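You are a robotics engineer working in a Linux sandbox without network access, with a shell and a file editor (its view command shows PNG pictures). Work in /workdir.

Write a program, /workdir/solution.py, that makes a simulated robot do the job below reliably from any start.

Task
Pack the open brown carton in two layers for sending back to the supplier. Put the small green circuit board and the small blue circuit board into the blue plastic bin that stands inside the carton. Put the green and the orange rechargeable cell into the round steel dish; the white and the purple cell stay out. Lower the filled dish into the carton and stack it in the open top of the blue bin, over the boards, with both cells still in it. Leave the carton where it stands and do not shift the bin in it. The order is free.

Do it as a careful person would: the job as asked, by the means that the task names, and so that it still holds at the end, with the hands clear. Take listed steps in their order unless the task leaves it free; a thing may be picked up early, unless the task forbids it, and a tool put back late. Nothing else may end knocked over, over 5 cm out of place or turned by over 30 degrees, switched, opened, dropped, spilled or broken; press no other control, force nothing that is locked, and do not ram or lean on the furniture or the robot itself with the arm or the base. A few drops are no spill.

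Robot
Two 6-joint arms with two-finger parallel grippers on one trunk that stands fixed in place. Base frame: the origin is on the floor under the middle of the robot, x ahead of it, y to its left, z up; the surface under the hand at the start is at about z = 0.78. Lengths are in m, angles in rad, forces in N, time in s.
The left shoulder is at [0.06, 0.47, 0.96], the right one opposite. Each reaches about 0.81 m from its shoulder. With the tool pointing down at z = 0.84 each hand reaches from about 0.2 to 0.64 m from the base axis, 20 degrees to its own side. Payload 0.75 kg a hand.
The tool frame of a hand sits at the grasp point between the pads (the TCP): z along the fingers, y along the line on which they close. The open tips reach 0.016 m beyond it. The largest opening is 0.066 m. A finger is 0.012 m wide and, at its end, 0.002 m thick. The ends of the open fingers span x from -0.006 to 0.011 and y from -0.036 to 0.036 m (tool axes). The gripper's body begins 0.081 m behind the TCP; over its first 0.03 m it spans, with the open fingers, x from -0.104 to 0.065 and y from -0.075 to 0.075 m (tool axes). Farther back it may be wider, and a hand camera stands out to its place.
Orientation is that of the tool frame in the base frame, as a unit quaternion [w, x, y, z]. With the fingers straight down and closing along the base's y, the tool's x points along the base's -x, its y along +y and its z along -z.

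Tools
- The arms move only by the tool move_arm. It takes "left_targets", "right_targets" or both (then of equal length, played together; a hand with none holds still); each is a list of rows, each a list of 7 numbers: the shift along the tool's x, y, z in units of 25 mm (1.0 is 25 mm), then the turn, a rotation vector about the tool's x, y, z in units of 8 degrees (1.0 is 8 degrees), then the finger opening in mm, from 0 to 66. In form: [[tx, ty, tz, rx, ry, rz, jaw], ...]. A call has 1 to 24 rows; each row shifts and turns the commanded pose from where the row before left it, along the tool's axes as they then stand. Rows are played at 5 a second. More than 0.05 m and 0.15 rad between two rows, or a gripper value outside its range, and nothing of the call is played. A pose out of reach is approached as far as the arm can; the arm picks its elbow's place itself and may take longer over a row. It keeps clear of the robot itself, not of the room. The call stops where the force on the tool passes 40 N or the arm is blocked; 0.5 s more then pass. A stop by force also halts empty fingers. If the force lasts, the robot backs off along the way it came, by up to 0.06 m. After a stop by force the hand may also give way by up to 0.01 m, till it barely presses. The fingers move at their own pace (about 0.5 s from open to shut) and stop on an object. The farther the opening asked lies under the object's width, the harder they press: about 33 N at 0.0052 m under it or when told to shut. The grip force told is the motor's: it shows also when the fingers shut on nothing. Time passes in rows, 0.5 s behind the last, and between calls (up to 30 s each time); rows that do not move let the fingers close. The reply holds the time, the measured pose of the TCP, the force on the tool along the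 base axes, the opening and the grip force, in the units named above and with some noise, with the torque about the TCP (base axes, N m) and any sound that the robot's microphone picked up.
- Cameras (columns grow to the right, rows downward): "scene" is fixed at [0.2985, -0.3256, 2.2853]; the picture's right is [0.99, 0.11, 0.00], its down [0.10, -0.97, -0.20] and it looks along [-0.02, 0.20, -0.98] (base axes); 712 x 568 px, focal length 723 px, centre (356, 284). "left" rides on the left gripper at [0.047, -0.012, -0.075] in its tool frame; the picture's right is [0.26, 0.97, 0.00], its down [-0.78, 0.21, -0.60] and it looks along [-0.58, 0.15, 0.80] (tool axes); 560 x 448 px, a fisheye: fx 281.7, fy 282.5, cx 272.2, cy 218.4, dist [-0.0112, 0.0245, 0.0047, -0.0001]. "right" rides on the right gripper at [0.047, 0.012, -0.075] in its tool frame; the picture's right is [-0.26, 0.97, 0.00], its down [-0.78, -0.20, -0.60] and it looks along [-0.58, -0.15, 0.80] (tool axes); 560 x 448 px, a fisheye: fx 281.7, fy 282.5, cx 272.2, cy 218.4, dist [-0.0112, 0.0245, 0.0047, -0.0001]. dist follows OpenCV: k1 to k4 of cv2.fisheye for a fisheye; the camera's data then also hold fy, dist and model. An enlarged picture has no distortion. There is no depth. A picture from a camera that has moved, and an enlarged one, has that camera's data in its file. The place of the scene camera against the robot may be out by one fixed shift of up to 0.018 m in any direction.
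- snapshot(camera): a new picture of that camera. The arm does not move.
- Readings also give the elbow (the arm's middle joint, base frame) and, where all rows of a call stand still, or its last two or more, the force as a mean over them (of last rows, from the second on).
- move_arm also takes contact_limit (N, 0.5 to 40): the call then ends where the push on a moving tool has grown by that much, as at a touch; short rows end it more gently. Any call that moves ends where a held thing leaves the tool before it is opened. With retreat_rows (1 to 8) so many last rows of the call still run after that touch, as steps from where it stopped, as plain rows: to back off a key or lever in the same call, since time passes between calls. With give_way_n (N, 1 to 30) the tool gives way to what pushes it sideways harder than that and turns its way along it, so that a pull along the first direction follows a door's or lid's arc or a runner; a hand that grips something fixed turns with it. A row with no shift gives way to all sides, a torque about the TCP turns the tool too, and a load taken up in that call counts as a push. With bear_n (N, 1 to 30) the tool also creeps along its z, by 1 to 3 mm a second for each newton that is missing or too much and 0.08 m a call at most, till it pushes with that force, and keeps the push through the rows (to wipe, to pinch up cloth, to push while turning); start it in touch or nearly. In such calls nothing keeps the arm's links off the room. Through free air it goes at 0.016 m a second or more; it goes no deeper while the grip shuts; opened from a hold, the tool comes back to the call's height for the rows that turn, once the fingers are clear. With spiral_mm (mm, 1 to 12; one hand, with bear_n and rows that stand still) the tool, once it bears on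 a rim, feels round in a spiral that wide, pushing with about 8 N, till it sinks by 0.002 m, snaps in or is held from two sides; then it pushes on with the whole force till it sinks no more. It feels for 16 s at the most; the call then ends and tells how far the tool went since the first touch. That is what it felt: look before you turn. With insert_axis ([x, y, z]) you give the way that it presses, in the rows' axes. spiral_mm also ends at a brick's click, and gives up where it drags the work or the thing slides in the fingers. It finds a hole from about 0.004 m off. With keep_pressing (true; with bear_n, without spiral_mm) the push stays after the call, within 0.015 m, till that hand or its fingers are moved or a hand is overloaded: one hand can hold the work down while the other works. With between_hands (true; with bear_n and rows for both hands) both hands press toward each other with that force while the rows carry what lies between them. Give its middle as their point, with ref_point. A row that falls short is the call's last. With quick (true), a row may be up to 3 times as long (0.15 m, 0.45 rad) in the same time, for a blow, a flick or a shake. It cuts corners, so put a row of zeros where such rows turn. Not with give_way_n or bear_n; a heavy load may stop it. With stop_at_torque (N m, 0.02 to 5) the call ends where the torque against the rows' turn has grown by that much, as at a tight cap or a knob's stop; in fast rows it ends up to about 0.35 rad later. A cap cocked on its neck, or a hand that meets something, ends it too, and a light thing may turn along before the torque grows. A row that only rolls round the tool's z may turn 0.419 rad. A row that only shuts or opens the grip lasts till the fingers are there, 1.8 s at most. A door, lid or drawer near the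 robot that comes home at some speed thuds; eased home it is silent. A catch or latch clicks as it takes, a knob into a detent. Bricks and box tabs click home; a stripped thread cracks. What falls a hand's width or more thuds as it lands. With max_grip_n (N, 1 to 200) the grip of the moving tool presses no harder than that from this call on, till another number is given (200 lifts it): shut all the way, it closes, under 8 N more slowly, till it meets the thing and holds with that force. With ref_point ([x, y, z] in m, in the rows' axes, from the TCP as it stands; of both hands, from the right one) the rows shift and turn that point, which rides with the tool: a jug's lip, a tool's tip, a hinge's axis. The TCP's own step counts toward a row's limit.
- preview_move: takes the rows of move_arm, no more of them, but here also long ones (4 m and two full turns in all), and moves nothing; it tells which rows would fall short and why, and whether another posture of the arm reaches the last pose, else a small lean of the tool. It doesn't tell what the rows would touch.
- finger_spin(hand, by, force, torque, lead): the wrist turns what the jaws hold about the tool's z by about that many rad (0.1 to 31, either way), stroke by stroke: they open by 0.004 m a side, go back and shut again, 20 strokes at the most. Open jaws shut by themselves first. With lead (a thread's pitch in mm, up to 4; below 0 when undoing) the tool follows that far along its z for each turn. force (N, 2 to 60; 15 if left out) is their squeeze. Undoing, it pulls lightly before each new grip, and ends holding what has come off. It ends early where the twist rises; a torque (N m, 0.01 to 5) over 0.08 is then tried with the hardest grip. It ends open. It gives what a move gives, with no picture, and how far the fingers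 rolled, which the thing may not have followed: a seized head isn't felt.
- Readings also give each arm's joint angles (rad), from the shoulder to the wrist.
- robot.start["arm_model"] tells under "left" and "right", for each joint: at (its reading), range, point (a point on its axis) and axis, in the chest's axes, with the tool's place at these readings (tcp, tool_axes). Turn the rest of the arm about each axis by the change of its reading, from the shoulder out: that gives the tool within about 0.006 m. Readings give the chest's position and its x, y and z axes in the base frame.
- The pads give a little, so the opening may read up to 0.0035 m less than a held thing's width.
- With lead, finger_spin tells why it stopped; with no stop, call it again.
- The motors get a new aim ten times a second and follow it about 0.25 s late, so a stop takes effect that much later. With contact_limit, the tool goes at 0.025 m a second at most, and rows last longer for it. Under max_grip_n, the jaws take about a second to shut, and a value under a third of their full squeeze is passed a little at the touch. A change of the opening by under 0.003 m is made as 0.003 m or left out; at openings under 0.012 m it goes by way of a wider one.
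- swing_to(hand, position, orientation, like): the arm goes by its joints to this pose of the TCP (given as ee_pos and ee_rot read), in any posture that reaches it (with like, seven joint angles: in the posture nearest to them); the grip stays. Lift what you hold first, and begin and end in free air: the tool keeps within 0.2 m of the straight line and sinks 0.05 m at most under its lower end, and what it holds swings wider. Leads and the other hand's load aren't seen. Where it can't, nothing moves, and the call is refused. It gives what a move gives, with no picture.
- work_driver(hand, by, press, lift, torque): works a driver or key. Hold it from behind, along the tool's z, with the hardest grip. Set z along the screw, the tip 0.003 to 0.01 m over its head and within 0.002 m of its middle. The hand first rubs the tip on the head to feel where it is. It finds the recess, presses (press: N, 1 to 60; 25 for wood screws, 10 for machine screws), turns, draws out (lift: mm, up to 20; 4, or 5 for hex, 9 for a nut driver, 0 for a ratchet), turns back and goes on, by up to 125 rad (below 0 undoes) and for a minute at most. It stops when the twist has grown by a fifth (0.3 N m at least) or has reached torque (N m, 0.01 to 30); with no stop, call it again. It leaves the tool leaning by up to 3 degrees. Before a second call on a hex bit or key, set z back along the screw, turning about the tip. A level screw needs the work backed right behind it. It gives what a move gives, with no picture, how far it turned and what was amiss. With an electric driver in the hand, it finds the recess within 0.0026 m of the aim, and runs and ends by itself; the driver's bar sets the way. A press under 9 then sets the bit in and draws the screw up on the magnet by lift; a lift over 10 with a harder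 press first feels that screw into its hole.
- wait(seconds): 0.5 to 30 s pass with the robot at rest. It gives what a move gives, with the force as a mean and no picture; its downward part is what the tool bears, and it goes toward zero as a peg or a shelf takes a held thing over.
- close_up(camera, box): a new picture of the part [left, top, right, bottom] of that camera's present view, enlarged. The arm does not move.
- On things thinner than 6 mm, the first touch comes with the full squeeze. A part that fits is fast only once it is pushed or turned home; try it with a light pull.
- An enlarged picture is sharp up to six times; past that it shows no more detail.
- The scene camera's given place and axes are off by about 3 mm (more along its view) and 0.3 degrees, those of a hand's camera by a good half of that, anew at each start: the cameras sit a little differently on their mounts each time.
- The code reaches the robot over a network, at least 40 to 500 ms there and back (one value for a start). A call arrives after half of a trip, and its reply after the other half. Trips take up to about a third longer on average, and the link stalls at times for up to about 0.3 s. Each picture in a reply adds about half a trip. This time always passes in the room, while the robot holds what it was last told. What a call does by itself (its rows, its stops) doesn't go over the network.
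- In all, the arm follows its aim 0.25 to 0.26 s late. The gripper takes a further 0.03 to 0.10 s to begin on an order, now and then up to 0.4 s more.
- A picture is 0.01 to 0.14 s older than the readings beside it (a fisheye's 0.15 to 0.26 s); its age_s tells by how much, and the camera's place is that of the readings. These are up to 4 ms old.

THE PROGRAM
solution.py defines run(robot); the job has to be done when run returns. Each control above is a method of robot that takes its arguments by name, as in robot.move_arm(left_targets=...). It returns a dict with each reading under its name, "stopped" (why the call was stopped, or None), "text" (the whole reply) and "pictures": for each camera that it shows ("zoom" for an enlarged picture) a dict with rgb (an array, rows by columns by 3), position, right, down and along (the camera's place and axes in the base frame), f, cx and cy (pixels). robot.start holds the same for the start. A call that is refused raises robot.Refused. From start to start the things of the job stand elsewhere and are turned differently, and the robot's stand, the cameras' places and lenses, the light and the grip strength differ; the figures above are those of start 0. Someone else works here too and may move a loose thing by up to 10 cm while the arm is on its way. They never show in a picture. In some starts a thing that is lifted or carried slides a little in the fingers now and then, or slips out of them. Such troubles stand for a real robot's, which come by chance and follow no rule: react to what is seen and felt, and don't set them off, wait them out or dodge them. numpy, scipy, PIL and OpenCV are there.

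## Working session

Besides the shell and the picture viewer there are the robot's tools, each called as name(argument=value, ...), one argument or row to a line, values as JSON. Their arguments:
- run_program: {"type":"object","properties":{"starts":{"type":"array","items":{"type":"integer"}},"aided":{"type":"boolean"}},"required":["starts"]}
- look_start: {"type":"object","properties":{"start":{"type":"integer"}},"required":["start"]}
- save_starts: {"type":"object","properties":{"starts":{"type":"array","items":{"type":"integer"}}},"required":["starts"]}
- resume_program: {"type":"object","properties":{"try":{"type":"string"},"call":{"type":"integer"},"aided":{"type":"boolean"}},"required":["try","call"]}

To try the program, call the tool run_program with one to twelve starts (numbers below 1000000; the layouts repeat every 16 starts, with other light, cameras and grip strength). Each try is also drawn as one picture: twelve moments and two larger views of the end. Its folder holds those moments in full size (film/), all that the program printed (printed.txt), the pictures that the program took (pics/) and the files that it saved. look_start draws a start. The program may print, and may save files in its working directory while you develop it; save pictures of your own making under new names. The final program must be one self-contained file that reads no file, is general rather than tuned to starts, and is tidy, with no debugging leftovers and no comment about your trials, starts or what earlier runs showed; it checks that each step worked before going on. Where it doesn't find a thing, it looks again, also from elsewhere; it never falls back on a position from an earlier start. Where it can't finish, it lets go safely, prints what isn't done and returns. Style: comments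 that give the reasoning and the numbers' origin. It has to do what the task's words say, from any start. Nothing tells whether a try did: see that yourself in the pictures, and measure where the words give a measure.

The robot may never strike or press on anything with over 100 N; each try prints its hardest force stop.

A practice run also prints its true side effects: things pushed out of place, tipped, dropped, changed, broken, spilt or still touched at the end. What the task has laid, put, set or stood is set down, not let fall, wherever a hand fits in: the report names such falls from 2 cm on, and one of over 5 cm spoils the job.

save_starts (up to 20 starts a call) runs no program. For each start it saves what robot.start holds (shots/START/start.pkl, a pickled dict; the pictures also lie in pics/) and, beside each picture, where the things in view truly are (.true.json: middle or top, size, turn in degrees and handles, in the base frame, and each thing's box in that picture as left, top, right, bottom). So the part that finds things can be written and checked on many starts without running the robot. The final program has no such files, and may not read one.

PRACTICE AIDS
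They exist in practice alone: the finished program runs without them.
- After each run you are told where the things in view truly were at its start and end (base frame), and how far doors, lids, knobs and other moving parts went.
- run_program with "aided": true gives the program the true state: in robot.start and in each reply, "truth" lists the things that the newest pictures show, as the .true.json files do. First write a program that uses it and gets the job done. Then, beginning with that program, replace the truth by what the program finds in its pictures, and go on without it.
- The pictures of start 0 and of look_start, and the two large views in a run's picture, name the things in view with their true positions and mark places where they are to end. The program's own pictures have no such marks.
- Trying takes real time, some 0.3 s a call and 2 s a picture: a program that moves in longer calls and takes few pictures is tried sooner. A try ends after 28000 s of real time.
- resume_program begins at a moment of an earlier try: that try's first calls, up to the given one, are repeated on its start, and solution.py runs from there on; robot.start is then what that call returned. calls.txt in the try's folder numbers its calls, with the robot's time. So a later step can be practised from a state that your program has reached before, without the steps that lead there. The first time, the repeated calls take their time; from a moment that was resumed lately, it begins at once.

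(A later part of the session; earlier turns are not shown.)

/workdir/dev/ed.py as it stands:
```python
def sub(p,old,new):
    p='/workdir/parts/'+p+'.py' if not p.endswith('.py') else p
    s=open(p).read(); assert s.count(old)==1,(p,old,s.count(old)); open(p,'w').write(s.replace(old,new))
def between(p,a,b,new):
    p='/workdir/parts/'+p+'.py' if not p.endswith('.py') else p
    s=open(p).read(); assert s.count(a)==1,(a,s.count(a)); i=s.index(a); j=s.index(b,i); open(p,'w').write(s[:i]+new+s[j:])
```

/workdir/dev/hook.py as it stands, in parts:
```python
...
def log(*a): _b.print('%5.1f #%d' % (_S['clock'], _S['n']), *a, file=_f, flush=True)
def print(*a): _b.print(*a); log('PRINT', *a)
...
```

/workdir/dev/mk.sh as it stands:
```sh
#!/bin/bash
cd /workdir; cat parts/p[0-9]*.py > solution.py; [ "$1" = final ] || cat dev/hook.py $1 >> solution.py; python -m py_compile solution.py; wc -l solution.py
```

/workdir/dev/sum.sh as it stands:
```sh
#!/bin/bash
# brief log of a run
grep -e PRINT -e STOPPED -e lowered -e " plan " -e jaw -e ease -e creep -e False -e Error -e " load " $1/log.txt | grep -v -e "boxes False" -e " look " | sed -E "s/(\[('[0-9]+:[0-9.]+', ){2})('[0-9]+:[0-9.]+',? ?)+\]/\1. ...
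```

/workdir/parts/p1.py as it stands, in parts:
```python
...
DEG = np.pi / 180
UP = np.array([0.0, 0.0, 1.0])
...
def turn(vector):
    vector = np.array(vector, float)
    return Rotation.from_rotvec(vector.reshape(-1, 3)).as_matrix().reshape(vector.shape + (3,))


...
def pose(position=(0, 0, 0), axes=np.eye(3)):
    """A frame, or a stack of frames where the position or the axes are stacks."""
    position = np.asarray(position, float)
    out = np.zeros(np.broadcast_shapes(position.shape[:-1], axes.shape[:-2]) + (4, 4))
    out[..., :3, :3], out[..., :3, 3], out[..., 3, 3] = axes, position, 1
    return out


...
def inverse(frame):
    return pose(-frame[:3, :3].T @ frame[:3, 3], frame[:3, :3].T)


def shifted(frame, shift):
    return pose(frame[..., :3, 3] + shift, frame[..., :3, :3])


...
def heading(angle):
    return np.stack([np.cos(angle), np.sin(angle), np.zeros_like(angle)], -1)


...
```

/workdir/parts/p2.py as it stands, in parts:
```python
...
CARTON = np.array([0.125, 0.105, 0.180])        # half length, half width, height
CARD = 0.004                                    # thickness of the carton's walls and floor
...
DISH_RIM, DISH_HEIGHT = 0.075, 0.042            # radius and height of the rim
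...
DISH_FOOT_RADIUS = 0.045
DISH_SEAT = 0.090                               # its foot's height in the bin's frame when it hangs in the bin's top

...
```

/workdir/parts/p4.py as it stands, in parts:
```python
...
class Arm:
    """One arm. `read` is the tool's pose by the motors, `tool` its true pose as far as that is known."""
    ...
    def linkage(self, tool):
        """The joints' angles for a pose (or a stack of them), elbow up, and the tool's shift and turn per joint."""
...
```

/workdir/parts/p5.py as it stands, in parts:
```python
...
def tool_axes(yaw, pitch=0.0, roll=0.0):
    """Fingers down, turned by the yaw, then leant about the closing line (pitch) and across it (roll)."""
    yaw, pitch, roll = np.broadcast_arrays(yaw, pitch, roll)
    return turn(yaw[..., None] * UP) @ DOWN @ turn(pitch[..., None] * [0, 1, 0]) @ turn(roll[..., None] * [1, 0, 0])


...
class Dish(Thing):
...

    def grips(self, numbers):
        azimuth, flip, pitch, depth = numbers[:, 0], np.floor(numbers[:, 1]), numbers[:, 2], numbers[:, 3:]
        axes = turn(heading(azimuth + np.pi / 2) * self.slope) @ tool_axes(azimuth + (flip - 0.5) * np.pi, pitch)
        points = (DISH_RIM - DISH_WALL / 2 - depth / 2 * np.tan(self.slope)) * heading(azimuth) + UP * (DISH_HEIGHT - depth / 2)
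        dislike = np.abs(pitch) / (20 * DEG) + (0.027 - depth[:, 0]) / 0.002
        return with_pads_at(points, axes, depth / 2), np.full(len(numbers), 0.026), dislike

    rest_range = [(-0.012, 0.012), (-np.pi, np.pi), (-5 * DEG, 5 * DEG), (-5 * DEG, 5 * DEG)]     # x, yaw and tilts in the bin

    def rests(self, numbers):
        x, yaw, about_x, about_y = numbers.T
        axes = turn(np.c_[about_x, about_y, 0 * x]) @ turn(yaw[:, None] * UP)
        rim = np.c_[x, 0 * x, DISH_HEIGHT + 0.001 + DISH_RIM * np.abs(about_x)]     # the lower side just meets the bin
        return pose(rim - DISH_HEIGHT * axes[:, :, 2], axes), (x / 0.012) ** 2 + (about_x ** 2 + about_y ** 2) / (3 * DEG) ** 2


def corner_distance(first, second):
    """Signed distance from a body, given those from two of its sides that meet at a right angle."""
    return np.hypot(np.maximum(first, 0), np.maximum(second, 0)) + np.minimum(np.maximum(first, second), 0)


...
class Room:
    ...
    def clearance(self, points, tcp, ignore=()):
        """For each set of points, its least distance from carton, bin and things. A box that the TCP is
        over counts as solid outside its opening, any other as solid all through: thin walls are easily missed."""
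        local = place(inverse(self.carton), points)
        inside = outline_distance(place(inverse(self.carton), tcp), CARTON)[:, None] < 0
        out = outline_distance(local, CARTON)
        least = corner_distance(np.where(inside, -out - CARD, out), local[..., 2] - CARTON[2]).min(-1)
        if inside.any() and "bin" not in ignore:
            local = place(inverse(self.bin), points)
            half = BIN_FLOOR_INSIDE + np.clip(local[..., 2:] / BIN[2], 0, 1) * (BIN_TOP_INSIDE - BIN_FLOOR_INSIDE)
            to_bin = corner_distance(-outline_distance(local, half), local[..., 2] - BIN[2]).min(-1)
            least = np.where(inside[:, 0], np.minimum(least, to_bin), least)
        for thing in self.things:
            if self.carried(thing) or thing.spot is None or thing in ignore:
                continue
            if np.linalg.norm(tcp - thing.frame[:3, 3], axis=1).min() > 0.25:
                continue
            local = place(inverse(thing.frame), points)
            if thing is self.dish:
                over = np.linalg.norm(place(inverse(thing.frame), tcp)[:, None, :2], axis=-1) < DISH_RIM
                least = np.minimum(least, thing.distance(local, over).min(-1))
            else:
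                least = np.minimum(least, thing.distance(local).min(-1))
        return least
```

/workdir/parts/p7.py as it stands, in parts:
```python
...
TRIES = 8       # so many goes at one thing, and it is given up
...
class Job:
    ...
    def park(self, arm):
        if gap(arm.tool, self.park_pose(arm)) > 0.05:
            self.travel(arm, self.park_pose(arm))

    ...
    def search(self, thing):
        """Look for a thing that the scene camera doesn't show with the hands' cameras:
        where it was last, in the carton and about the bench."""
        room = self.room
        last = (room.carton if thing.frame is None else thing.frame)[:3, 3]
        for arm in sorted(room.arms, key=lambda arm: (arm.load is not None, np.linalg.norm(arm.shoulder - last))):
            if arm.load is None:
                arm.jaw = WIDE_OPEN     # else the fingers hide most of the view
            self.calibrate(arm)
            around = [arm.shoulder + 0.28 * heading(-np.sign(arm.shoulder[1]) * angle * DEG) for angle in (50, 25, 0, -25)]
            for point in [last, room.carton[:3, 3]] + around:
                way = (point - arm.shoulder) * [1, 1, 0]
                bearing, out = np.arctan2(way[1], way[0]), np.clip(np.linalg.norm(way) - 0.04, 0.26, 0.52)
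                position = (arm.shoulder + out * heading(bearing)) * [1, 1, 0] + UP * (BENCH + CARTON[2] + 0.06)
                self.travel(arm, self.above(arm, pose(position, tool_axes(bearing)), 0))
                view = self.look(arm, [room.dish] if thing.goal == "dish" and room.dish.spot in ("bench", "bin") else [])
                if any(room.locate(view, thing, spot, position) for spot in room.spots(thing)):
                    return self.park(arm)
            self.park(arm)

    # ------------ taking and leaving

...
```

```bash
cd /workdir && cp -r parts parts_029 && cat dev/ed.py && cat dev/t2.py && cat > /tmp/e.py <<'E'
exec(open('dev/ed.py').read())
between('p5','    rest_range = [(-0.012, 0.012), (-np.pi, np.pi), (-5 * DEG','def corner_distance','''    # The rim is only a millimetre or two wider than the bin: if one side dips under the bin's edge, the dish falls through.
    # So it goes in level across the bin and in its middle, held towards one of the bin's ends, from where it sinks evenly.
    # The numbers: x in the bin, which end, the hand's angle off that end, and the tilt that raises the held side.
    rest_range = [(-0.012, 0.012), (0, 2), (-20 * DEG, 20 * DEG), (0, 9 * DEG)]

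    def rests(self, numbers):
        x, end, aside, tilt = numbers[:, 0], np.floor(numbers[:, 1]) * np.pi, numbers[:, 2], numbers[:, 3]
        hold = np.arctan2(self.arm.grip[1, 3], self.arm.grip[0, 3])
        axes = turn(heading(end - np.pi / 2) * tilt[:, None]) @ turn((end + aside - hold)[:, None] * UP)
        rim = np.c_[x, 0 * x, 0 * x + DISH_HEIGHT - 0.001]      # a little low, so that the bin bears it before the fingers open
        return pose(rim - DISH_HEIGHT * axes[:, :, 2], axes), (x / 0.012) ** 2 + (aside / (10 * DEG)) ** 2 + (tilt / (5 * DEG)) ** 2


''')
sub('p5','''        dislike = np.abs(pitch) / (20 * DEG) + (0.027 - depth[:, 0]) / 0.002
''','''        dislike = np.abs(pitch) / (20 * DEG) + (0.027 - depth[:, 0]) / 0.002
        dislike += (self.spot == "bin") * (np.sin(azimuth) / (10 * DEG)) ** 2       # there it is held as it is set down
''')
sub('p5','''        least = corner_distance(np.where(inside, -out - CARD, out), local[..., 2] - CARTON[2]).min(-1)
''','''        over = local[..., 2] - CARTON[2] + inside * np.maximum(out, 0) / 2      # the rail's end may hang over the rim
        least = corner_distance(np.where(inside, -out - CARD, out), over).min(-1)
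''')
sub('p2','DISH_SEAT = 0.090                               #','DISH_SEAT = 0.088                               #')
E
python /tmp/e.py && dev/mk.sh && grep -n "rest_range = \[(-0.012" -B6 -A12 parts/p5.py
```

```text
def sub(p,old,new):
    p='/workdir/parts/'+p+'.py' if not p.endswith('.py') else p
    s=open(p).read(); assert s.count(old)==1,(p,old,s.count(old)); open(p,'w').write(s.replace(old,new))
def between(p,a,b,new):
    p='/workdir/parts/'+p+'.py' if not p.endswith('.py') else p
    s=open(p).read(); assert s.count(a)==1,(a,s.count(a)); i=s.index(a); j=s.index(b,i); open(p,'w').write(s[:i]+new+s[j:])
exec(open('/workdir/dev/t1.py').read().split("if __name__")[0])
def fr(f): return '%s yaw %.0f lean %.0f'%(f[:3,3]*1000,yaw_of(f[:3,:3]@DOWN)/DEG,np.arccos(min(1,abs(f[2,2])))/DEG)
def setup(st):
    S=pickle.load(open(f'/workdir/shots/{st}/start.pkl','rb')); T={}
    for c in ('scene','left','right'): true_frames(json.load(open(f'/workdir/shots/{st}/pics/000_{c}.true.json'))['things'],T)
    job=Job(Fake(S)); room=job.room; b=T['bin']; room.state[30:]=[b[0,3],b[1,3]+.001,DEG,b[0,3],b[1,3],4*DEG]
    for t in room.things: t.spot,t.frame='bench',T[t.name]
    room.clutter=[(0.01,np.ones((5,5)))]
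    return job
def play(job,verbose=True):
    room=job.room; P=job.planner
    for t in room.things:
        arm=room.arms[t not in room.boards]; arm.read=job.park_pose(arm); t0=time.time()
        def way(goal,ig=()):
            p=P.way(arm,goal,0.01,ig); arm.read=p[-1]; return '%.0f@%.0f'%(P.clearances(arm,p,arm.jaw,ig)[0].min()*1000,p[:,2,3].max()*1000)
        try:
            grip,arm.jaw=P.grasp(arm,t); g=t.frame@grip; out=[t.name,fr(g),'op %.0f c %.0f s %.2f'%(arm.jaw*1000,P.clearances(arm,g[None],arm.jaw,[t])[0][0]*1000,arm.strain(g))]
            out+=[way(job.above(arm,g,.09,t.lead_in)),way(job.above(arm,g,.03,t.lead_in),[t])]
            arm.load,arm.held,arm.width=t,inverse(grip),{'b':.025,'c':.05 if arm.jaw>.06 else .014,'d':.003}[t.name.split()[-1][0]]; t.spot='hand'; t.arm=arm; arm.jaw=arm.width
            sup=room.support(t.goal,t)[0]; rest=P.rest(arm,t.goal,arm.width+.011); g=sup@rest@grip
            out+=['|',fr(g),'c %.0f s %.2f'%(P.clearances(arm,g[None],arm.width+.011)[0][0]*1000,arm.strain(g)),'rest',rest[:3,3]*1000,'%.0f'%(np.arccos(rest[2,2])/DEG)]
            top=0.08 if t.goal=='dish' else .985-sup[2,3]
            out+=[way(job.above(arm,g,top)),way(job.above(arm,g,.025))]
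            room.note(t,t.goal,sup@flat_pose(*rest[:2,3],t.rest,yaw_of(rest))); arm.load=None
        except Setback as e: out=['FAIL',t.name,e]; arm.load=None
        if verbose or out[0]=='FAIL': print('  ',*out,'%.1fs'%(time.time()-t0))
if __name__=='__main__':
    for st in map(int,sys.argv[1:]): print(st); play(setup(st))
1681 solution.py
181-        dislike += (self.spot == "bin") * (np.sin(azimuth) / (10 * DEG)) ** 2       # there it is held as it is set down
182-        return with_pads_at(points, axes, depth / 2), np.full(len(numbers), 0.026), dislike
183-
184-    # The rim is only a millimetre or two wider than the bin: if one side dips under the bin's edge, the dish falls through.
185-    # So it goes in level across the bin and in its middle, held towards one of the bin's ends, from where it sinks evenly.
186-    # The numbers: x in the bin, which end, the hand's angle off that end, and the tilt that raises the held side.
187:    rest_range = [(-0.012, 0.012), (0, 2), (-20 * DEG, 20 * DEG), (0, 9 * DEG)]
188-
189-    def rests(self, numbers):
190-        x, end, aside, tilt = numbers[:, 0], np.floor(numbers[:, 1]) * np.pi, numbers[:, 2], numbers[:, 3]
191-        hold = np.arctan2(self.arm.grip[1, 3], self.arm.grip[0, 3])
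192-        axes = turn(heading(end - np.pi / 2) * tilt[:, None]) @ turn((end + aside - hold)[:, None] * UP)
193-        rim = np.c_[x, 0 * x, 0 * x + DISH_HEIGHT - 0.001]      # a little low, so that the bin bears it before the fingers open
194-        return pose(rim - DISH_HEIGHT * axes[:, :, 2], axes), (x / 0.012) ** 2 + (aside / (10 * DEG)) ** 2 + (tilt / (5 * DEG)) ** 2
195-
196-
197-def corner_distance(first, second):
198-    """Signed distance from a body, given those from two of its sides that meet at a right angle."""
199-    return np.hypot(np.maximum(first, 0), np.maximum(second, 0)) + np.minimum(np.maximum(first, second), 0)
```

```bash
cd /workdir && python dev/t2.py 0 1 2 3 4 5 6 7 8 9 10 11 12 13 14 15 | grep -e dish -e FAIL | cut -c1-220
```

```text
Traceback (most recent call last):
  File "/workdir/dev/t2.py", line 28, in <module>
    for st in map(int,sys.argv[1:]): print(st); play(setup(st))
                                                ~~~~^^^^^^^^^^^
  File "/workdir/dev/t2.py", line 20, in play
    sup=room.support(t.goal,t)[0]; rest=P.rest(arm,t.goal,arm.width+.011); g=sup@rest@grip
                                        ~~~~~~^^^^^^^^^^^^^^^^^^^^^^^^^^^
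  File "/workdir/parts/p6.py", line 84, in rest
    rest = thing.rests(cheapest(cost, thing.rest_range))[0][0]
                       ~~~~~~~~^^^^^^^^^^^^^^^^^^^^^^^^
  File "/workdir/parts/p6.py", line 15, in cheapest
    costs = cost(tries)
  File "/workdir/parts/p6.py", line 80, in cost
    rests, dislike = thing.rests(numbers)
                     ~~~~~~~~~~~^^^^^^^^^
  File "/workdir/parts/p5.py", line 191, in rests
    hold = np.arctan2(self.arm.grip[1, 3], self.arm.grip[0, 3])
                      ~~~~~~~~~~~~~^^^^^^
TypeError: 'NoneType' object is not subscriptable
```

```bash
cd /workdir && cat > /tmp/e.py <<'E'
exec(open('dev/ed.py').read())
sub('p5','hold = np.arctan2(self.arm.grip[1, 3], self.arm.grip[0, 3])','hold = np.arctan2(*inverse(self.arm.held)[[1, 0], 3])')
E
python /tmp/e.py; python dev/t2.py 0 1 2 3 4 5 6 7 8 9 10 11 12 13 14 15 | grep -e ' dish \[' -e FAIL | cut -c1-220
```

```text
   dish [ 252.2 -246.6  810.8] yaw 19 lean 21 op 26 c 34 s -0.54 23@1075 23@889 | [277.2  -0.  909.6] yaw 93 lean 15 c 9 s -0.55 rest [ 2.3  0.  -0.7] 6 24@1030 23@1013 0.8s
   dish [ 329.5 -217.4  810.8] yaw -47 lean 21 op 26 c 25 s -0.63 21@1076 18@889 | [277.1   0.1 909.6] yaw 93 lean 15 c 9 s -0.55 rest [ 2.3  0.  -0.7] 6 18@1050 23@1013 1.0s
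   dish [ 319.7 -287.1  810.8] yaw -43 lean 21 op 26 c 25 s -0.76 58@1075 42@889 | [277.2   0.1 909.7] yaw 93 lean 14 c 9 s -0.54 rest [ 2.3  0.  -0.7] 7 36@1050 23@1013 0.9s
   dish [ 327.  -208.6  810.8] yaw -70 lean 21 op 26 c 23 s -0.63 22@1076 19@889 | [277.1   0.2 909.6] yaw 93 lean 15 c 9 s -0.54 rest [ 2.3  0.  -0.7] 6 19@1050 23@1013 1.0s
   dish [ 346.7 -163.5  810.8] yaw -64 lean 21 op 26 c 25 s -0.50 24@1076 21@889 | [277.2  49.8 909.6] yaw 93 lean 15 c 9 s -0.21 rest [ 2.3  0.  -0.7] 6 21@1050 23@1013 0.9s
   dish [ 308.4 -227.2  810.8] yaw -37 lean 21 op 26 c 24 s -0.68 58@1075 42@889 | [277.2  49.8 909.6] yaw 93 lean 15 c 9 s -0.21 rest [ 2.3  0.  -0.7] 6 16@1030 23@1013 0.9s
   dish [ 341.2 -211.1  810.8] yaw -61 lean 21 op 26 c 21 s -0.60 20@1076 16@889 | [277.1  -0.1 909.5] yaw 93 lean 15 c 9 s -0.55 rest [ 2.3  0.  -0.7] 6 17@1050 23@1013 1.0s
   dish [ 346.9 -237.5  810.8] yaw -45 lean 21 op 26 c 24 s -0.63 58@1075 42@889 | [277.2  50.  909.6] yaw 93 lean 15 c 9 s -0.21 rest [ 2.3  0.  -0.7] 6 35@1050 23@1013 0.9s
   dish [ 256.6 -243.1  810.8] yaw 28 lean 21 op 26 c 16 s -0.53 24@1075 18@889 | [277.1   0.  909.5] yaw 93 lean 15 c 9 s -0.55 rest [ 2.3  0.  -0.7] 6 18@1030 23@1013 0.9s
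   dish [ 343.4 -258.   810.8] yaw -46 lean 21 op 26 c 25 s -0.67 58@1075 42@889 | [277.2  50.1 909.6] yaw 93 lean 15 c 9 s -0.21 rest [ 2.3  0.  -0.7] 6 36@1050 23@1013 0.9s
   dish [ 388.4 -160.8  810.8] yaw -68 lean 21 op 26 c 24 s -0.40 23@1076 20@889 | [327.5  45.4 909.8] yaw 97 lean 14 c 8 s -0.12 rest [ 2.4  0.  -0.7] 7 21@1050 22@1013 1.0s
   dish [ 324.9 -216.   810.8] yaw -55 lean 21 op 26 c 25 s -0.64 22@1076 18@889 | [277.2   0.1 909.6] yaw 93 lean 15 c 9 s -0.55 rest [ 2.3  0.  -0.7] 6 19@1050 23@1013 1.1s
   dish [ 255.  -225.6  810.8] yaw 25 lean 21 op 26 c 39 s -0.60 54@1075 54@889 | [277.2  50.2 909.6] yaw 93 lean 15 c 9 s -0.21 rest [ 2.3  0.  -0.7] 6 26@1030 23@1013 0.9s
   dish [ 276.9 -184.6  810.8] yaw 51 lean 21 op 26 c 25 s -0.54 55@1076 41@889 | [277.7  83.3 911.1] yaw 107 lean 14 c 8 s -0.03 rest [ 0.1  0.  -0.6] 8 18@1024 22@1014 0.8s
   dish [ 350.9 -200.1  810.8] yaw -83 lean 21 op 26 c 25 s -0.59 25@1076 24@889 | [277.2   0.  909.7] yaw 93 lean 14 c 9 s -0.55 rest [ 2.3  0.  -0.7] 7 22@1050 23@1013 1.0s
   dish [ 307.  -123.5  810.8] yaw -38 lean 21 op 26 c 25 s -0.47 16@1076 16@889 | [277.7  83.3 911.2] yaw 107 lean 14 c 9 s -0.03 rest [ 0.1  0.  -0.6] 8 16@1050 22@1014 1.0s
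```

```bash
cd /workdir && cat > dev/t4.py <<'E'
exec(open('/workdir/dev/t2.py').read().split("if __name__")[0])
seen=set()
for f in sorted(glob.glob('/workdir/runs/02[489]*/log.pkl')):
    L=pickle.load(open(f,'rb')); S=L[0][2]; b=[t for l in L[:12] for t in l[2].get('truth') or [] if t['name']=='repair bin'][0]
    a=Arm(type('R',(),{'start':S}),'right',np.zeros(12))
    tool=pose(np.array(b['centre'])*[1,1,0]+[-0.067,0,0.9096],turn([0,-15*DEG,0])@tool_axes(np.array(93*DEG)))
    print(f.split('/')[-2],a.shoulder*1000,np.array(b['centre'])*1000,np.round(a.linkage(tool)[0],2).tolist(),np.round(a.linkage(shifted(tool,UP*.13))[0],2).tolist())
print(S['arm_model']['right']['range'])
E
python dev/t4.py
```

```text
Traceback (most recent call last):
  File "/workdir/dev/t4.py", line 1, in <module>
    exec(open('/workdir/dev/t2.py').read().split("if __name__")[0])
    ~~~~^^^^^^^^^^^^^^^^^^^^^^^^^^^^^^^^^^^^^^^^^^^^^^^^^^^^^^^^^^^
  File "<string>", line 1
    exec(open('/workdir/dev/t1.py').read().split("
                                                 ^
SyntaxError: unterminated string literal (detected at line 1)
```

```bash
cd /workdir && sed -i "1s/.*/exec(open('\/workdir\/dev\/t2.py').read().split('\\\\nif __name__')[0])/" dev/t4.py && head -1 dev/t4.py && python dev/t4.py
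```

```text
exec(open('/workdir/dev/t2.py').read().split('\nif __name__')[0])
024_start14 [  60.  -469.8  960. ] [340.  -1. 846.] [1.24, -0.83, 1.1, -0.26, 1.22, -0.3] [1.24, -0.86, 0.73, -0.25, 1.62, -0.41]
024_start35 [  60.  -469.9  960. ] [340.  -1. 846.] [1.24, -0.83, 1.1, -0.26, 1.22, -0.3] [1.24, -0.86, 0.73, -0.25, 1.62, -0.41]
024_start40 [  59.9 -470.   959.9] [340.  -1. 846.] [1.24, -0.83, 1.1, -0.26, 1.22, -0.3] [1.24, -0.86, 0.73, -0.25, 1.62, -0.41]
024_start51 [  59.9 -470.2  959.9] [340.  -1. 846.] [1.24, -0.82, 1.1, -0.26, 1.22, -0.3] [1.24, -0.86, 0.73, -0.25, 1.62, -0.41]
024_start57 [  59.8 -470.2  959.9] [340.  49. 846.] [1.27, -0.63, 0.76, -0.26, 1.37, -0.31] [1.27, -0.46, -0.0, -0.27, 1.94, -0.46]
024_start7 [  60.  -470.1  960. ] [340.  49. 846.] [1.27, -0.64, 0.77, -0.26, 1.37, -0.31] [1.27, -0.46, -0.0, -0.27, 1.94, -0.46]
028_start100 [  59.8 -469.9  959.9] [340.  49. 846.] [1.27, -0.64, 0.77, -0.26, 1.37, -0.31] [1.27, -0.46, -0.0, -0.27, 1.94, -0.46]
028_start101 [  60. -470.  960.] [340.  49. 846.] [1.27, -0.64, 0.77, -0.26, 1.37, -0.31] [1.27, -0.46, -0.0, -0.27, 1.94, -0.46]
028_start102 [  60.  -470.   960.2] [340.  -1. 846.] [1.24, -0.83, 1.1, -0.26, 1.22, -0.3] [1.24, -0.86, 0.73, -0.25, 1.62, -0.41]
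028_start103 [  59.8 -470.1  959.9] [340.  49. 846.] [1.27, -0.64, 0.77, -0.26, 1.37, -0.31] [1.27, -0.46, -0.0, -0.27, 1.94, -0.46]
028_start104 [  59.9 -469.9  960. ] [340.  -1. 846.] [1.24, -0.83, 1.1, -0.26, 1.22, -0.3] [1.24, -0.86, 0.73, -0.25, 1.62, -0.41]
028_start105 [  59.9 -469.8  960. ] [340.  49. 846.] [1.27, -0.64, 0.77, -0.26, 1.37, -0.31] [1.27, -0.47, -0.0, -0.27, 1.94, -0.46]
028_start106 [  60.  -470.1  960. ] [390.  49. 846.] [1.18, -0.55, 0.61, -0.24, 1.42, -0.41] [1.18, -0.45, 0.0, -0.26, 1.91, -0.54]
028_start107 [  59.9 -470.   959.9] [340.  -1. 846.] [1.24, -0.83, 1.1, -0.26, 1.22, -0.3] [1.24, -0.86, 0.73, -0.25, 1.62, -0.41]
029_start108 [  59.9 -470.   960.2] [340.  49. 846.] [1.27, -0.64, 0.77, -0.26, 1.37, -0.31] [1.27, -0.46, 0.0, -0.27, 1.94, -0.46]
029_start109 [  60.  -469.9  959.8] [340.  99. 846.] [1.29, -0.24, -0.0, -0.25, 1.73, -0.38] [1.29, -0.43, 0.0, -0.27, 1.92, -0.43]
029_start110 [  59.8 -470.2  960. ] [340.  -1. 846.] [1.24, -0.82, 1.1, -0.26, 1.22, -0.3] [1.24, -0.86, 0.73, -0.25, 1.62, -0.41]
029_start111 [  60.1 -470.   960. ] [340.  99. 846.] [1.29, -0.24, 0.0, -0.25, 1.73, -0.38] [1.29, -0.43, 0.0, -0.27, 1.92, -0.43]
029_start112 [  59.8 -470.1  960. ] [340.  -1. 846.] [1.24, -0.82, 1.1, -0.26, 1.22, -0.3] [1.24, -0.86, 0.73, -0.25, 1.62, -0.41]
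029_start113 [  60.  -470.1  960.1] [340.  -1. 846.] [1.24, -0.83, 1.1, -0.26, 1.22, -0.3] [1.24, -0.86, 0.73, -0.25, 1.62, -0.41]
029_start114 [  59.8 -469.9  959.9] [340.  -1. 846.] [1.24, -0.83, 1.1, -0.26, 1.22, -0.3] [1.24, -0.86, 0.73, -0.25, 1.62, -0.41]
029_start115 [  60.  -470.   959.9] [340.  -1. 846.] [1.24, -0.83, 1.1, -0.26, 1.22, -0.3] [1.24, -0.86, 0.73, -0.25, 1.62, -0.41]
029_start116 [  60.  -469.7  960.1] [340.  49. 846.] [1.27, -0.64, 0.77, -0.26, 1.37, -0.31] [1.27, -0.46, 0.0, -0.27, 1.94, -0.46]
029_start117 [  59.8 -470.   959.8] [340.  49. 846.] [1.27, -0.64, 0.77, -0.26, 1.37, -0.31] [1.27, -0.47, 0.0, -0.27, 1.94, -0.46]
029_start118 [  59.9 -470.   959.9] [340.  -1. 846.] [1.24, -0.83, 1.1, -0.26, 1.22, -0.3] [1.24, -0.86, 0.73, -0.25, 1.62, -0.41]
029_start119 [  60.1 -470.   960. ] [340.  49. 846.] [1.27, -0.64, 0.77, -0.26, 1.37, -0.31] [1.27, -0.46, -0.0, -0.27, 1.94, -0.46]
[[-3.05433, 3.05433], [-1.81514, 1.22173], [0.0, 0.0], [0.03491, 3.10669], [-3.05433, 3.05433], [-1.8326, 2.19911], [-3.05433, 3.05433]]
```

```bash
cd /workdir && cat > /tmp/e.py <<'E'
exec(open('dev/ed.py').read())
sub('p5','(0, 2), (-20 * DEG, 20 * DEG), (0, 9 * DEG)]','(0, 2), (-30 * DEG, 30 * DEG), (0, 9 * DEG)]')
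sub('p7','''                    return self.park(arm)
            self.park(arm)
''','''                    return self.park(arm)
            self.park(arm)
        thing.tries += TRIES // 2       # a second search in vain is the last
''')
E
python /tmp/e.py; dev/mk.sh; python dev/t2.py 10 13 15 | grep -e ' dish \[' -e FAIL | cut -c1-220
```

```text
1682 solution.py
   dish [ 388.4 -160.8  810.8] yaw -68 lean 21 op 26 c 24 s -0.40 23@1076 20@889 | [327.5  45.6 909.8] yaw 96 lean 14 c 8 s -0.12 rest [ 2.4  0.  -0.7] 7 21@1050 22@1013 1.1s
   dish [ 276.9 -184.6  810.8] yaw 51 lean 21 op 26 c 25 s -0.54 55@1076 41@889 | [277.7  83.3 911. ] yaw 107 lean 14 c 8 s -0.03 rest [ 0.1  0.  -0.6] 8 18@1024 22@1014 0.9s
   dish [ 307.  -123.5  810.8] yaw -38 lean 21 op 26 c 25 s -0.47 16@1076 16@889 | [277.7  83.1 911. ] yaw 107 lean 14 c 8 s -0.03 rest [ 0.   0.  -0.6] 8 16@1050 22@1014 1.0s
```

run_program(
  starts=[108,110,109,106,111,101],
  aided=true,
)

```text
start 108: the program ran to its end; ended at 414 s after 256 calls; force stops 0; side effects: none; picture: runs/030_start108/film.png
truly, at the start (base frame, m): green relay board middle [0.297, 0.372, 0.791], turned 9.0 degrees; repair bin middle [0.34, 0.049, 0.846], turned -86.0 degrees; burnt blue relay board middle [0.426, 0.229, 0.791], turned 0.0 degrees; green rechargeable cell middle [0.433, -0.288, 0.787], turned 91.0 degrees; screw dish top [0.28, -0.29, 0.794], turned 150.0 degrees; orange rechargeable cell middle [0.45, -0.2, 0.787], turned -84.0 degrees; steel parts dish middle [0.28, -0.29, 0.801], turned 150.0 degrees; open carton middle [0.34, 0.05, 0.87], turned -3.0 degrees; large blue capacitor middle [0.53, 0.22, 0.822], turned -90.0 degrees; power transistor middle [0.507, 0.07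, 0.782], turned -90.0 degrees; yellow capacitor discharger middle [0.541, 0.135, 0.788], turned -90.0 degrees; power transistor middle [0.537, 0.07, 0.782], turned -90.0 degrees; fresh carbon filter cassette middle [0.55, -0.02, 0.787], turned -90.0 degrees; power transistor middle [0.567, 0.07, 0.782], turned -90.0 degrees
truly, at the end (base frame, m): green relay board middle [0.289, 0.034, 0.799], turned -86.0 degrees; repair bin middle [0.34, 0.05, 0.846], turned -86.0 degrees; burnt blue relay board middle [0.391, 0.064, 0.799], turned 92.0 degrees; green rechargeable cell middle [0.389, 0.047, 0.895], turned -166.0 degrees; screw dish top [0.349, 0.051, 0.889], turned -140.0 degrees; orange rechargeable cell middle [0.399, 0.065, 0.894], turned -166.0 degrees; steel parts dish middle [0.349, 0.051, 0.896], turned -140.0 degrees; red probe lead middle [0.337, 0.734, 0.787]; black probe lead middle [0.36, 0.761, 0.79]; flux brush middle [0.495, -0.403, 0.784], turned -90.0 degrees; soldering iron stand middle [0.575, 0.54, 0.808], turned -90.0 degrees
truly, parts that move: test fan rotor turns from 0 (shut) to 360 (open) degrees: 0 at the start, 0 to 0 on the way, 0 at the end; preheater dial turns from 0 (shut) to 140 (open) degrees: 0 at the start, 0 to 0 on the way, 0 at the end

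start 110: the program ran to its end; ended at 350 s after 231 calls; force stops 0; side effects: none; picture: runs/030_start110/film.png
truly, at the start (base frame, m): green relay board middle [0.369, 0.323, 0.791], turned 75.0 degrees; repair bin middle [0.34, -0.001, 0.846], turned -86.0 degrees; burnt blue relay board middle [0.382, 0.179, 0.791], turned 23.0 degrees; green rechargeable cell middle [0.421, -0.163, 0.787], turned 166.0 degrees; screw dish top [0.282, -0.204, 0.794], turned -89.0 degrees; orange rechargeable cell middle [0.382, -0.351, 0.787], turned -87.0 degrees; steel parts dish middle [0.282, -0.204, 0.801], turned -89.0 degrees; open carton middle [0.34, 0.0, 0.87], turned -3.0 degrees; large blue capacitor middle [0.53, 0.17, 0.822], turned -90.0 degrees; power transistor middle [0.507, 0.02, 0.782], turned -90.0 degrees; yellow capacitor discharger middle [0.541, 0.085, 0.788], turned -90.0 degrees; fresh carbon filter cassette middle [0.55, -0.07, 0.787], turned -90.0 degrees; power transistor middle [0.537, 0.02, 0.782], turned -90.0 degrees; white rechargeable cell middle [0.58, -0.29, 0.787], turned -90.0 degrees; power transistor middle [0.567, 0.02, 0.782], turned -90.0 degrees; purple rechargeable cell middle [0.58, -0.33, 0.787], turned -90.0 degrees
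truly, at the end (base frame, m): green relay board middle [0.306, 0.006, 0.799], turned 95.0 degrees; repair bin middle [0.34, -0.001, 0.846], turned -86.0 degrees; burnt blue relay board middle [0.388, 0.015, 0.799], turned 87.0 degrees; green rechargeable cell middle [0.388, 0.027, 0.894], turned 43.0 degrees; screw dish top [0.344, 0.0, 0.89], turned 122.0 degrees; orange rechargeable cell middle [0.382, -0.009, 0.894], turned 90.0 degrees; steel parts dish middle [0.345, 0.0, 0.896], turned 122.0 degrees; red probe lead middle [0.337, 0.684, 0.787]; black probe lead middle [0.36, 0.711, 0.79]; flux brush middle [0.495, -0.453, 0.784], turned -90.0 degrees; soldering iron stand middle [0.575, 0.49, 0.808], turned -90.0 degrees
truly, parts that move: multimeter dial turns from 0 (shut) to 120 (open) degrees: 0 at the start, 0 to 0 on the way, 0 at the end; test fan rotor turns from 0 (shut) to 360 (open) degrees: 0 at the start, 0 to 0 on the way, 0 at the end; multimeter light button slides from 0 (shut) to 2 (open) mm: -0 at the start, -0 to -0 on the way, -0 at the end; voltage dial turns from 0 (shut) to 180 (open) degrees: 0 at the start, 0 to 0 on the way, 0 at the end; preheater dial turns from 0 (shut) to 140 (open) degrees: 0 at the start, 0 to 0 on the way, 0 at the end

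start 109: the program ran to its end; ended at 384 s after 282 calls; force stops 1, the hardest at 40 N; side effects: none; picture: runs/030_start109/film.png
truly, at the start (base frame, m): green relay board middle [0.264, 0.406, 0.791], turned -95.0 degrees; repair bin middle [0.34, 0.099, 0.846], turned -86.0 degrees; burnt blue relay board middle [0.408, 0.402, 0.791], turned -112.0 degrees; green rechargeable cell middle [0.428, -0.039, 0.787], turned -95.0 degrees; screw dish top [0.328, -0.231, 0.794], turned 89.0 degrees; orange rechargeable cell middle [0.455, -0.253, 0.787], turned -110.0 degrees; steel parts dish middle [0.328, -0.231, 0.801], turned 89.0 degrees; open carton middle [0.34, 0.1, 0.87], turned -3.0 degrees; large blue capacitor middle [0.53, 0.27, 0.822], turned -90.0 degrees; yellow capacitor discharger middle [0.541, 0.185, 0.788], turned -90.0 degrees; power transistor middle [0.506, 0.12, 0.782], turned -90.0 degrees; power transistor middle [0.536, 0.12, 0.782], turned -90.0 degrees; power transistor middle [0.566, 0.12, 0.782], turned -90.0 degrees; fresh carbon filter cassette middle [0.55, 0.03, 0.787], turned -90.0 degrees; test fan rotor middle [0.65, 0.205, 0.793], turned to 0.0 degrees (shut 0.0, open 360.0); spare cooling fan middle [0.65, 0.205, 0.792], turned -90.0 degrees
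truly, at the end (base frame, m): green relay board middle [0.393, 0.117, 0.799], turned 96.0 degrees; repair bin middle [0.34, 0.097, 0.846], turned -86.0 degrees; burnt blue relay board middle [0.298, 0.082, 0.799], turned -87.0 degrees; green rechargeable cell middle [0.358, 0.147, 0.895], turned 77.0 degrees; screw dish top [0.345, 0.097, 0.889], turned 148.0 degrees; orange rechargeable cell middle [0.349, 0.131, 0.896], turned -178.0 degrees; steel parts dish middle [0.345, 0.097, 0.896], turned 148.0 degrees; red probe lead middle [0.337, 0.784, 0.787]; black probe lead middle [0.36, 0.811, 0.79]; soldering iron stand middle [0.575, 0.59, 0.808], turned -90.0 degrees; flux brush middle [0.495, -0.353, 0.784], turned -90.0 degrees; soldering iron middle [0.586, 0.59, 0.823], turned -90.0 degrees
truly, parts that move: test fan rotor turns from 0 (shut) to 360 (open) degrees: 0 at the start, 0 to 0 on the way, 0 at the end; preheater dial turns from 0 (shut) to 140 (open) degrees: 0 at the start, 0 to 0 on the way, 0 at the end
Setback: the green board does not hang in the hand as it should

start 106: the program ran to its end; ended at 322 s after 228 calls; force stops 0; side effects: none; picture: runs/030_start106/film.png
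truly, at the start (base frame, m): green relay board middle [0.311, 0.305, 0.791], turned 174.0 degrees; repair bin middle [0.39, 0.049, 0.846], turned -86.0 degrees; burnt blue relay board middle [0.457, 0.335, 0.791], turned -28.0 degrees; green rechargeable cell middle [0.46, -0.163, 0.787], turned -3.0 degrees; screw dish top [0.323, -0.183, 0.794], turned -178.0 degrees; orange rechargeable cell middle [0.445, -0.322, 0.787], turned -108.0 degrees; steel parts dish middle [0.323, -0.183, 0.801], turned -178.0 degrees; open carton middle [0.39, 0.05, 0.87], turned -3.0 degrees; large blue capacitor middle [0.58, 0.22, 0.822], turned -90.0 degrees; power transistor middle [0.556, 0.07, 0.782], turned -90.0 degrees; fresh carbon filter cassette middle [0.6, -0.02, 0.787], turned -90.0 degrees; yellow capacitor discharger middle [0.591, 0.135, 0.788], turned -90.0 degrees; white rechargeable cell middle [0.63, -0.24, 0.787], turned -90.0 degrees
truly, at the end (base frame, m): green relay board middle [0.346, 0.038, 0.799], turned -86.0 degrees; repair bin middle [0.39, 0.049, 0.846], turned -86.0 degrees; burnt blue relay board middle [0.443, 0.063, 0.799], turned 80.0 degrees; green rechargeable cell middle [0.433, 0.057, 0.894], turned -61.0 degrees; screw dish top [0.395, 0.05, 0.89], turned -10.0 degrees; orange rechargeable cell middle [0.421, 0.078, 0.895], turned 94.0 degrees; steel parts dish middle [0.395, 0.05, 0.896], turned -10.0 degrees; red probe lead middle [0.387, 0.734, 0.787]; black probe lead middle [0.41, 0.761, 0.79]; flux brush middle [0.545, -0.403, 0.784], turned -90.0 degrees
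truly, parts that move: test fan rotor turns from 0 (shut) to 360 (open) degrees: 0 at the start, 0 to 0 on the way, 0 at the end; preheater dial turns from 0 (shut) to 140 (open) degrees: 0 at the start, 0 to 0 on the way, 0 at the end

start 111: the program ran to its end; ended at 384 s after 258 calls; force stops 0; side effects: none; picture: runs/030_start111/film.png
truly, at the start (base frame, m): green relay board middle [0.271, 0.331, 0.791], turned -5.0 degrees; repair bin middle [0.34, 0.099, 0.846], turned -86.0 degrees; burnt blue relay board middle [0.428, 0.42, 0.791], turned 86.0 degrees; green rechargeable cell middle [0.414, -0.052, 0.787], turned 161.0 degrees; screw dish top [0.261, -0.175, 0.794], turned 7.0 degrees; orange rechargeable cell middle [0.393, -0.178, 0.787], turned 37.0 degrees; steel parts dish middle [0.261, -0.175, 0.801], turned 7.0 degrees; open carton middle [0.34, 0.1, 0.87], turned -3.0 degrees; large blue capacitor middle [0.53, 0.27, 0.822], turned -90.0 degrees; yellow capacitor discharger middle [0.541, 0.185, 0.788], turned -90.0 degrees; power transistor middle [0.506, 0.12, 0.782], turned -90.0 degrees; fresh carbon filter cassette middle [0.55, 0.03, 0.787], turned -90.0 degrees; power transistor middle [0.536, 0.12, 0.782], turned -90.0 degrees; power transistor middle [0.566, 0.12, 0.782], turned -90.0 degrees; test fan rotor middle [0.65, 0.205, 0.793], turned to 0.0 degrees (shut 0.0, open 360.0); spare cooling fan middle [0.65, 0.205, 0.792], turned -90.0 degrees
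truly, at the end (base frame, m): green relay board middle [0.284, 0.082, 0.799], turned -89.0 degrees; repair bin middle [0.329, 0.096, 0.846], turned -89.0 degrees; burnt blue relay board middle [0.361, 0.089, 0.799], turned -89.0 degrees; green rechargeable cell middle [0.358, 0.143, 0.894], turned -126.0 degrees; screw dish top [0.339, 0.097, 0.888], turned 149.0 degrees; orange rechargeable cell middle [0.373, 0.083, 0.892], turned -83.0 degrees; steel parts dish middle [0.34, 0.097, 0.895], turned 149.0 degrees; red probe lead middle [0.337, 0.784, 0.787]; black probe lead middle [0.36, 0.811, 0.79]; flux brush middle [0.495, -0.353, 0.784], turned -90.0 degrees; soldering iron stand middle [0.575, 0.59, 0.808], turned -90.0 degrees
truly, parts that move: test fan rotor turns from 0 (shut) to 360 (open) degrees: 0 at the start, 0 to 0 on the way, 0 at the end; power supply switch slides from 0 (shut) to 12 (open) mm: -0 at the start, -0 to -0 on the way, -0 at the end; soldering temperature dial turns from 0 (shut) to 180 (open) degrees: 0 at the start, 0 to 0 on the way, 0 at the end; preheater dial turns from 0 (shut) to 140 (open) degrees: 0 at the start, 0 to 0 on the way, 0 at the end

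start 101: the program ran to its end; ended at 362 s after 224 calls; force stops 0; side effects: none; picture: runs/030_start101/film.png
truly, at the start (base frame, m): green relay board middle [0.278, 0.4, 0.791], turned -101.0 degrees; repair bin middle [0.34, 0.049, 0.846], turned -86.0 degrees; burnt blue relay board middle [0.441, 0.394, 0.791], turned 42.0 degrees; green rechargeable cell middle [0.399, -0.202, 0.787], turned 10.0 degrees; screw dish top [0.264, -0.28, 0.794], turned -177.0 degrees; orange rechargeable cell middle [0.384, -0.131, 0.787], turned 97.0 degrees; steel parts dish middle [0.264, -0.28, 0.801], turned -177.0 degrees; open carton middle [0.34, 0.05, 0.87], turned -3.0 degrees; large blue capacitor middle [0.53, 0.22, 0.822], turned -90.0 degrees; power transistor middle [0.506, 0.07, 0.782], turned -90.0 degrees; yellow capacitor discharger middle [0.541, 0.135, 0.788], turned -90.0 degrees; power transistor middle [0.536, 0.07, 0.782], turned -90.0 degrees; fresh carbon filter cassette middle [0.55, -0.02, 0.787], turned -90.0 degrees; power transistor middle [0.566, 0.07, 0.782], turned -90.0 degrees
truly, at the end (base frame, m): green relay board middle [0.296, 0.037, 0.799], turned -88.0 degrees; repair bin middle [0.34, 0.049, 0.846], turned -86.0 degrees; burnt blue relay board middle [0.395, 0.066, 0.799], turned 93.0 degrees; green rechargeable cell middle [0.37, 0.077, 0.895], turned 34.0 degrees; screw dish top [0.344, 0.05, 0.889], turned -88.0 degrees; orange rechargeable cell middle [0.386, 0.079, 0.894], turned 36.0 degrees; steel parts dish middle [0.344, 0.05, 0.896], turned -88.0 degrees; red probe lead middle [0.337, 0.734, 0.787]; black probe lead middle [0.36, 0.761, 0.79]; flux brush middle [0.495, -0.403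, 0.784], turned -90.0 degrees; soldering iron stand middle [0.575, 0.54, 0.808], turned -90.0 degrees; soldering iron middle [0.586, 0.54, 0.823], turned -90.0 degrees
truly, parts that move: test fan rotor turns from 0 (shut) to 360 (open) degrees: 0 at the start, 0 to 0 on the way, 0 at the end; soldering temperature dial turns from 0 (shut) to 180 (open) degrees: 0 at the start, 0 to 0 on the way, 0 at the end; soldering station switch slides from 0 (shut) to 12 (open) mm: -0 at the start, -0 to -0 on the way, -0 at the end; power supply switch slides from 0 (shut) to 12 (open) mm: -0 at the start, -0 to -0 on the way, -0 at the end; voltage dial turns from 0 (shut) to 180 (open) degrees: 0 at the start, 0 to 0 on the way, 0 at the end; preheater dial turns from 0 (shut) to 140 (open) degrees: 0 at the start, 0 to 0 on the way, 0 at the end
```

```bash
cd /workdir && cat > dev/moved.py <<'E'
import pickle,glob,sys,numpy as np
for f in [r for a in sys.argv[1:] for r in sorted(glob.glob('/workdir/runs/%s*/log.pkl'%a))]:
    L=pickle.load(open(f,'rb')); last={}; out=[]
    for i,(n,k,r) in enumerate(L):
        for t in r.get('truth') or []:
            if t['name'] in('repair bin','open carton'):
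                v=(round(t['centre'][0]*1000),round(t['centre'][1]*1000),round(t['centre'][2]*1000),t['yaw'],t['tilt'])
                if t['name'] in last and last[t['name']][0]!=v: out.append('%s #%d-%d %s'%(t['name'][-3:],last[t['name']][1],i,np.subtract(v,last[t['name']][0]).astype(int).tolist()))
                last[t['name']]=(v,i)
    print(f.split('/')[-2],*out,sep='; ')
E
python dev/moved.py 028 029 030; dev/sum.sh runs/030_start111 150 | tail -32
```

```text
028_start100
028_start101
028_start102; bin #234-235 [0, -3, 0, 0, 0]; bin #266-267 [0, 1, 0, 0, 0]; ton #266-267 [0, 1, 0, 0, 0]; bin #268-269 [0, 1, 0, 0, 0]
028_start103; bin #233-234 [0, 1, 0, 0, 0]; ton #233-234 [0, 1, 0, 0, 0]
028_start104
028_start105
028_start106; ton #236-237 [0, 1, 0, 0, 0]; bin #241-242 [0, 1, 0, 0, 0]
028_start107; bin #283-284 [0, 1, 0, 0, 0]; ton #283-284 [0, 1, 0, 0, 0]
029_start108
029_start109
029_start110
029_start111; bin #238-239 [1, -1, 0, -1, 0]
029_start112; bin #264-265 [0, 1, 0, 0, 0]; ton #264-265 [0, 1, 0, 0, 0]
029_start113
029_start114
029_start115; bin #240-241 [0, -1, 0, 0, 0]
029_start116
029_start117; bin #242-243 [-2, -1, 0, -1, 0]; ton #242-243 [-2, 0, 0, -1, 0]; bin #243-244 [0, 1, 0, 0, 0]; ton #243-244 [0, 0, -1, 0, 0]; ton #244-245 [0, 0, 1, 0, 0]
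029_start118
029_start119; bin #239-240 [-1, 3, 0, -1, 0]
030_start101
030_start106
030_start108; bin #235-236 [0, 1, 0, 0, 0]; ton #235-236 [0, 1, 0, 0, 0]
030_start109; bin #262-263 [0, -1, 0, -1, 0]; bin #266-267 [0, -1, 0, 1, 0]
030_start110
030_start111; bin #233-234 [-1, 0, 0, 0, 0]; ton #233-234 [-1, 0, 0, 0, 0]; bin #234-235 [-6, 0, 0, -1, 0]; ton #234-235 [-5, 0, 0, -1, 0]; bin #235-236 [-1, 0, 0, 0, 0]; ton #235-236 [-2, 0, 0, 0, 0]; bin #236-237 [-2, -3, 0, -2, 0]; bin #237-238 [-1, 0, 0, 0, 0]
331.7 #214   locate green board bin False ['11:0.00', '52:0.06', ..]  true [295.  83. 799.] yaw -87.0 tilt 0 z [0.788, 0.81]
331.7 #215   locate green board bin False ['10:0.00', '47:0.09', ..]  true [295.  83. 799.] yaw -87.0 tilt 0 z [0.788, 0.81]
331.7 #216   locate green board bench False ['79:0.00', '84:0.00', ..]  true [295.  83. 799.] yaw -87.0 tilt 0 z [0.788, 0.81]
331.7 #217   locate green board bench False ['78:0.00', '85:0.00', ..]  true [295.  83. 799.] yaw -87.0 tilt 0 z [0.788, 0.81]
331.7 #218   locate green board bench False ['78:0.00', '84:0.01', ..]  true [295.  83. 799.] yaw -87.0 tilt 0 z [0.788, 0.81]
331.7 #219   locate blue board bin False ['38:0.24', '36:0.28', ..]  true [372.  94. 799.] yaw -86.0 tilt 0 z [0.788, 0.81]
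331.7 #220   locate blue board bin False ['40:0.20', '22:0.41', ..]  true [372.  94. 799.] yaw -86.0 tilt 0 z [0.788, 0.81]
331.7 #221   locate blue board bin False ['36:0.28', '31:0.29', ..]  true [372.  94. 799.] yaw -86.0 tilt 0 z [0.788, 0.81]
331.7 #222   locate blue board bench False ['112:0.07', '112:0.07', ..]  true [372.  94. 799.] yaw -86.0 tilt 0 z [0.788, 0.81]
331.7 #223   locate blue board bench False ['113:0.07', '100:0.09', ..]  true [372.  94. 799.] yaw -86.0 tilt 0 z [0.788, 0.81]
331.7 #224   locate blue board bench False ['112:0.09', '112:0.09', ..]  true [372.  94. 799.] yaw -86.0 tilt 0 z [0.788, 0.81]
331.7 #224 plan take the dish [271.3  96.3 927.4] yaw -84 tilt 18.7 open 26 clear [ 4.7 35.4] strain -0.17
351.7 #229 creep [1.7 2.5 2.1]
351.7 #230   locate green cell dish False ['10:0.80', '10:0.80', ..]  true [359. 145. 893.] yaw 105.0 tilt 76 z [0.882, 0.904]
353.8 #231 creep [0.5]
357.3 #234 creep [4.9 6.4]
358.8 #235 creep [3.2]
359.8 #236 lowered [ 0.8  0.3 -1.5] [4.8, 0.6, 9.8]
361.5 #237 jaw 0 0.0033
362.9 #239   load True ['121:0.64', '125:0.91'] held [ 15.1 -53.6  52.9] [325.3  96.3 878.9] yaw 5 tilt 4.1 true [326.  97. 900.] yaw 148.0 tilt 5 z [
362.9 #239 plan set the dish down [273.7  97.9 910.9] yaw -81 tilt 16.5 open 14 clear [ 7.  20.5] strain -0.16
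365.3 #240 creep [3.3]
366.4 #241 creep [3.5]
367.7 #242 creep [0.8]
367.7 #242 lowered [ 0.4 -0.2  0.6] [8.3, 31.5, 0.3]
369.4 #243 jaw 0.013999999999999999 0.0141
378.2 #253   locate blue board bin False ['32:0.38', '20:0.40', ..]  true [361.  89. 799.] yaw -89.0 tilt 0 z [0.788, 0.81]
378.2 #254   locate blue board bin False ['34:0.38', '36:0.44', ..]  true [361.  89. 799.] yaw -89.0 tilt 0 z [0.788, 0.81]
378.2 #255   locate blue board bin False ['31:0.42', '14:0.43', ..]  true [361.  89. 799.] yaw -89.0 tilt 0 z [0.788, 0.81]
378.2 #256   locate blue board bench False ['112:0.08', '92:0.09', ..]  true [361.  89. 799.] yaw -89.0 tilt 0 z [0.788, 0.81]
378.2 #257   locate blue board bench False ['96:0.04', '112:0.06', ..]  true [361.  89. 799.] yaw -89.0 tilt 0 z [0.788, 0.81]
378.2 #258   locate blue board bench False ['112:0.08', '90:0.08', ..]  true [361.  89. 799.] yaw -89.0 tilt 0 z [0.788, 0.81]
```

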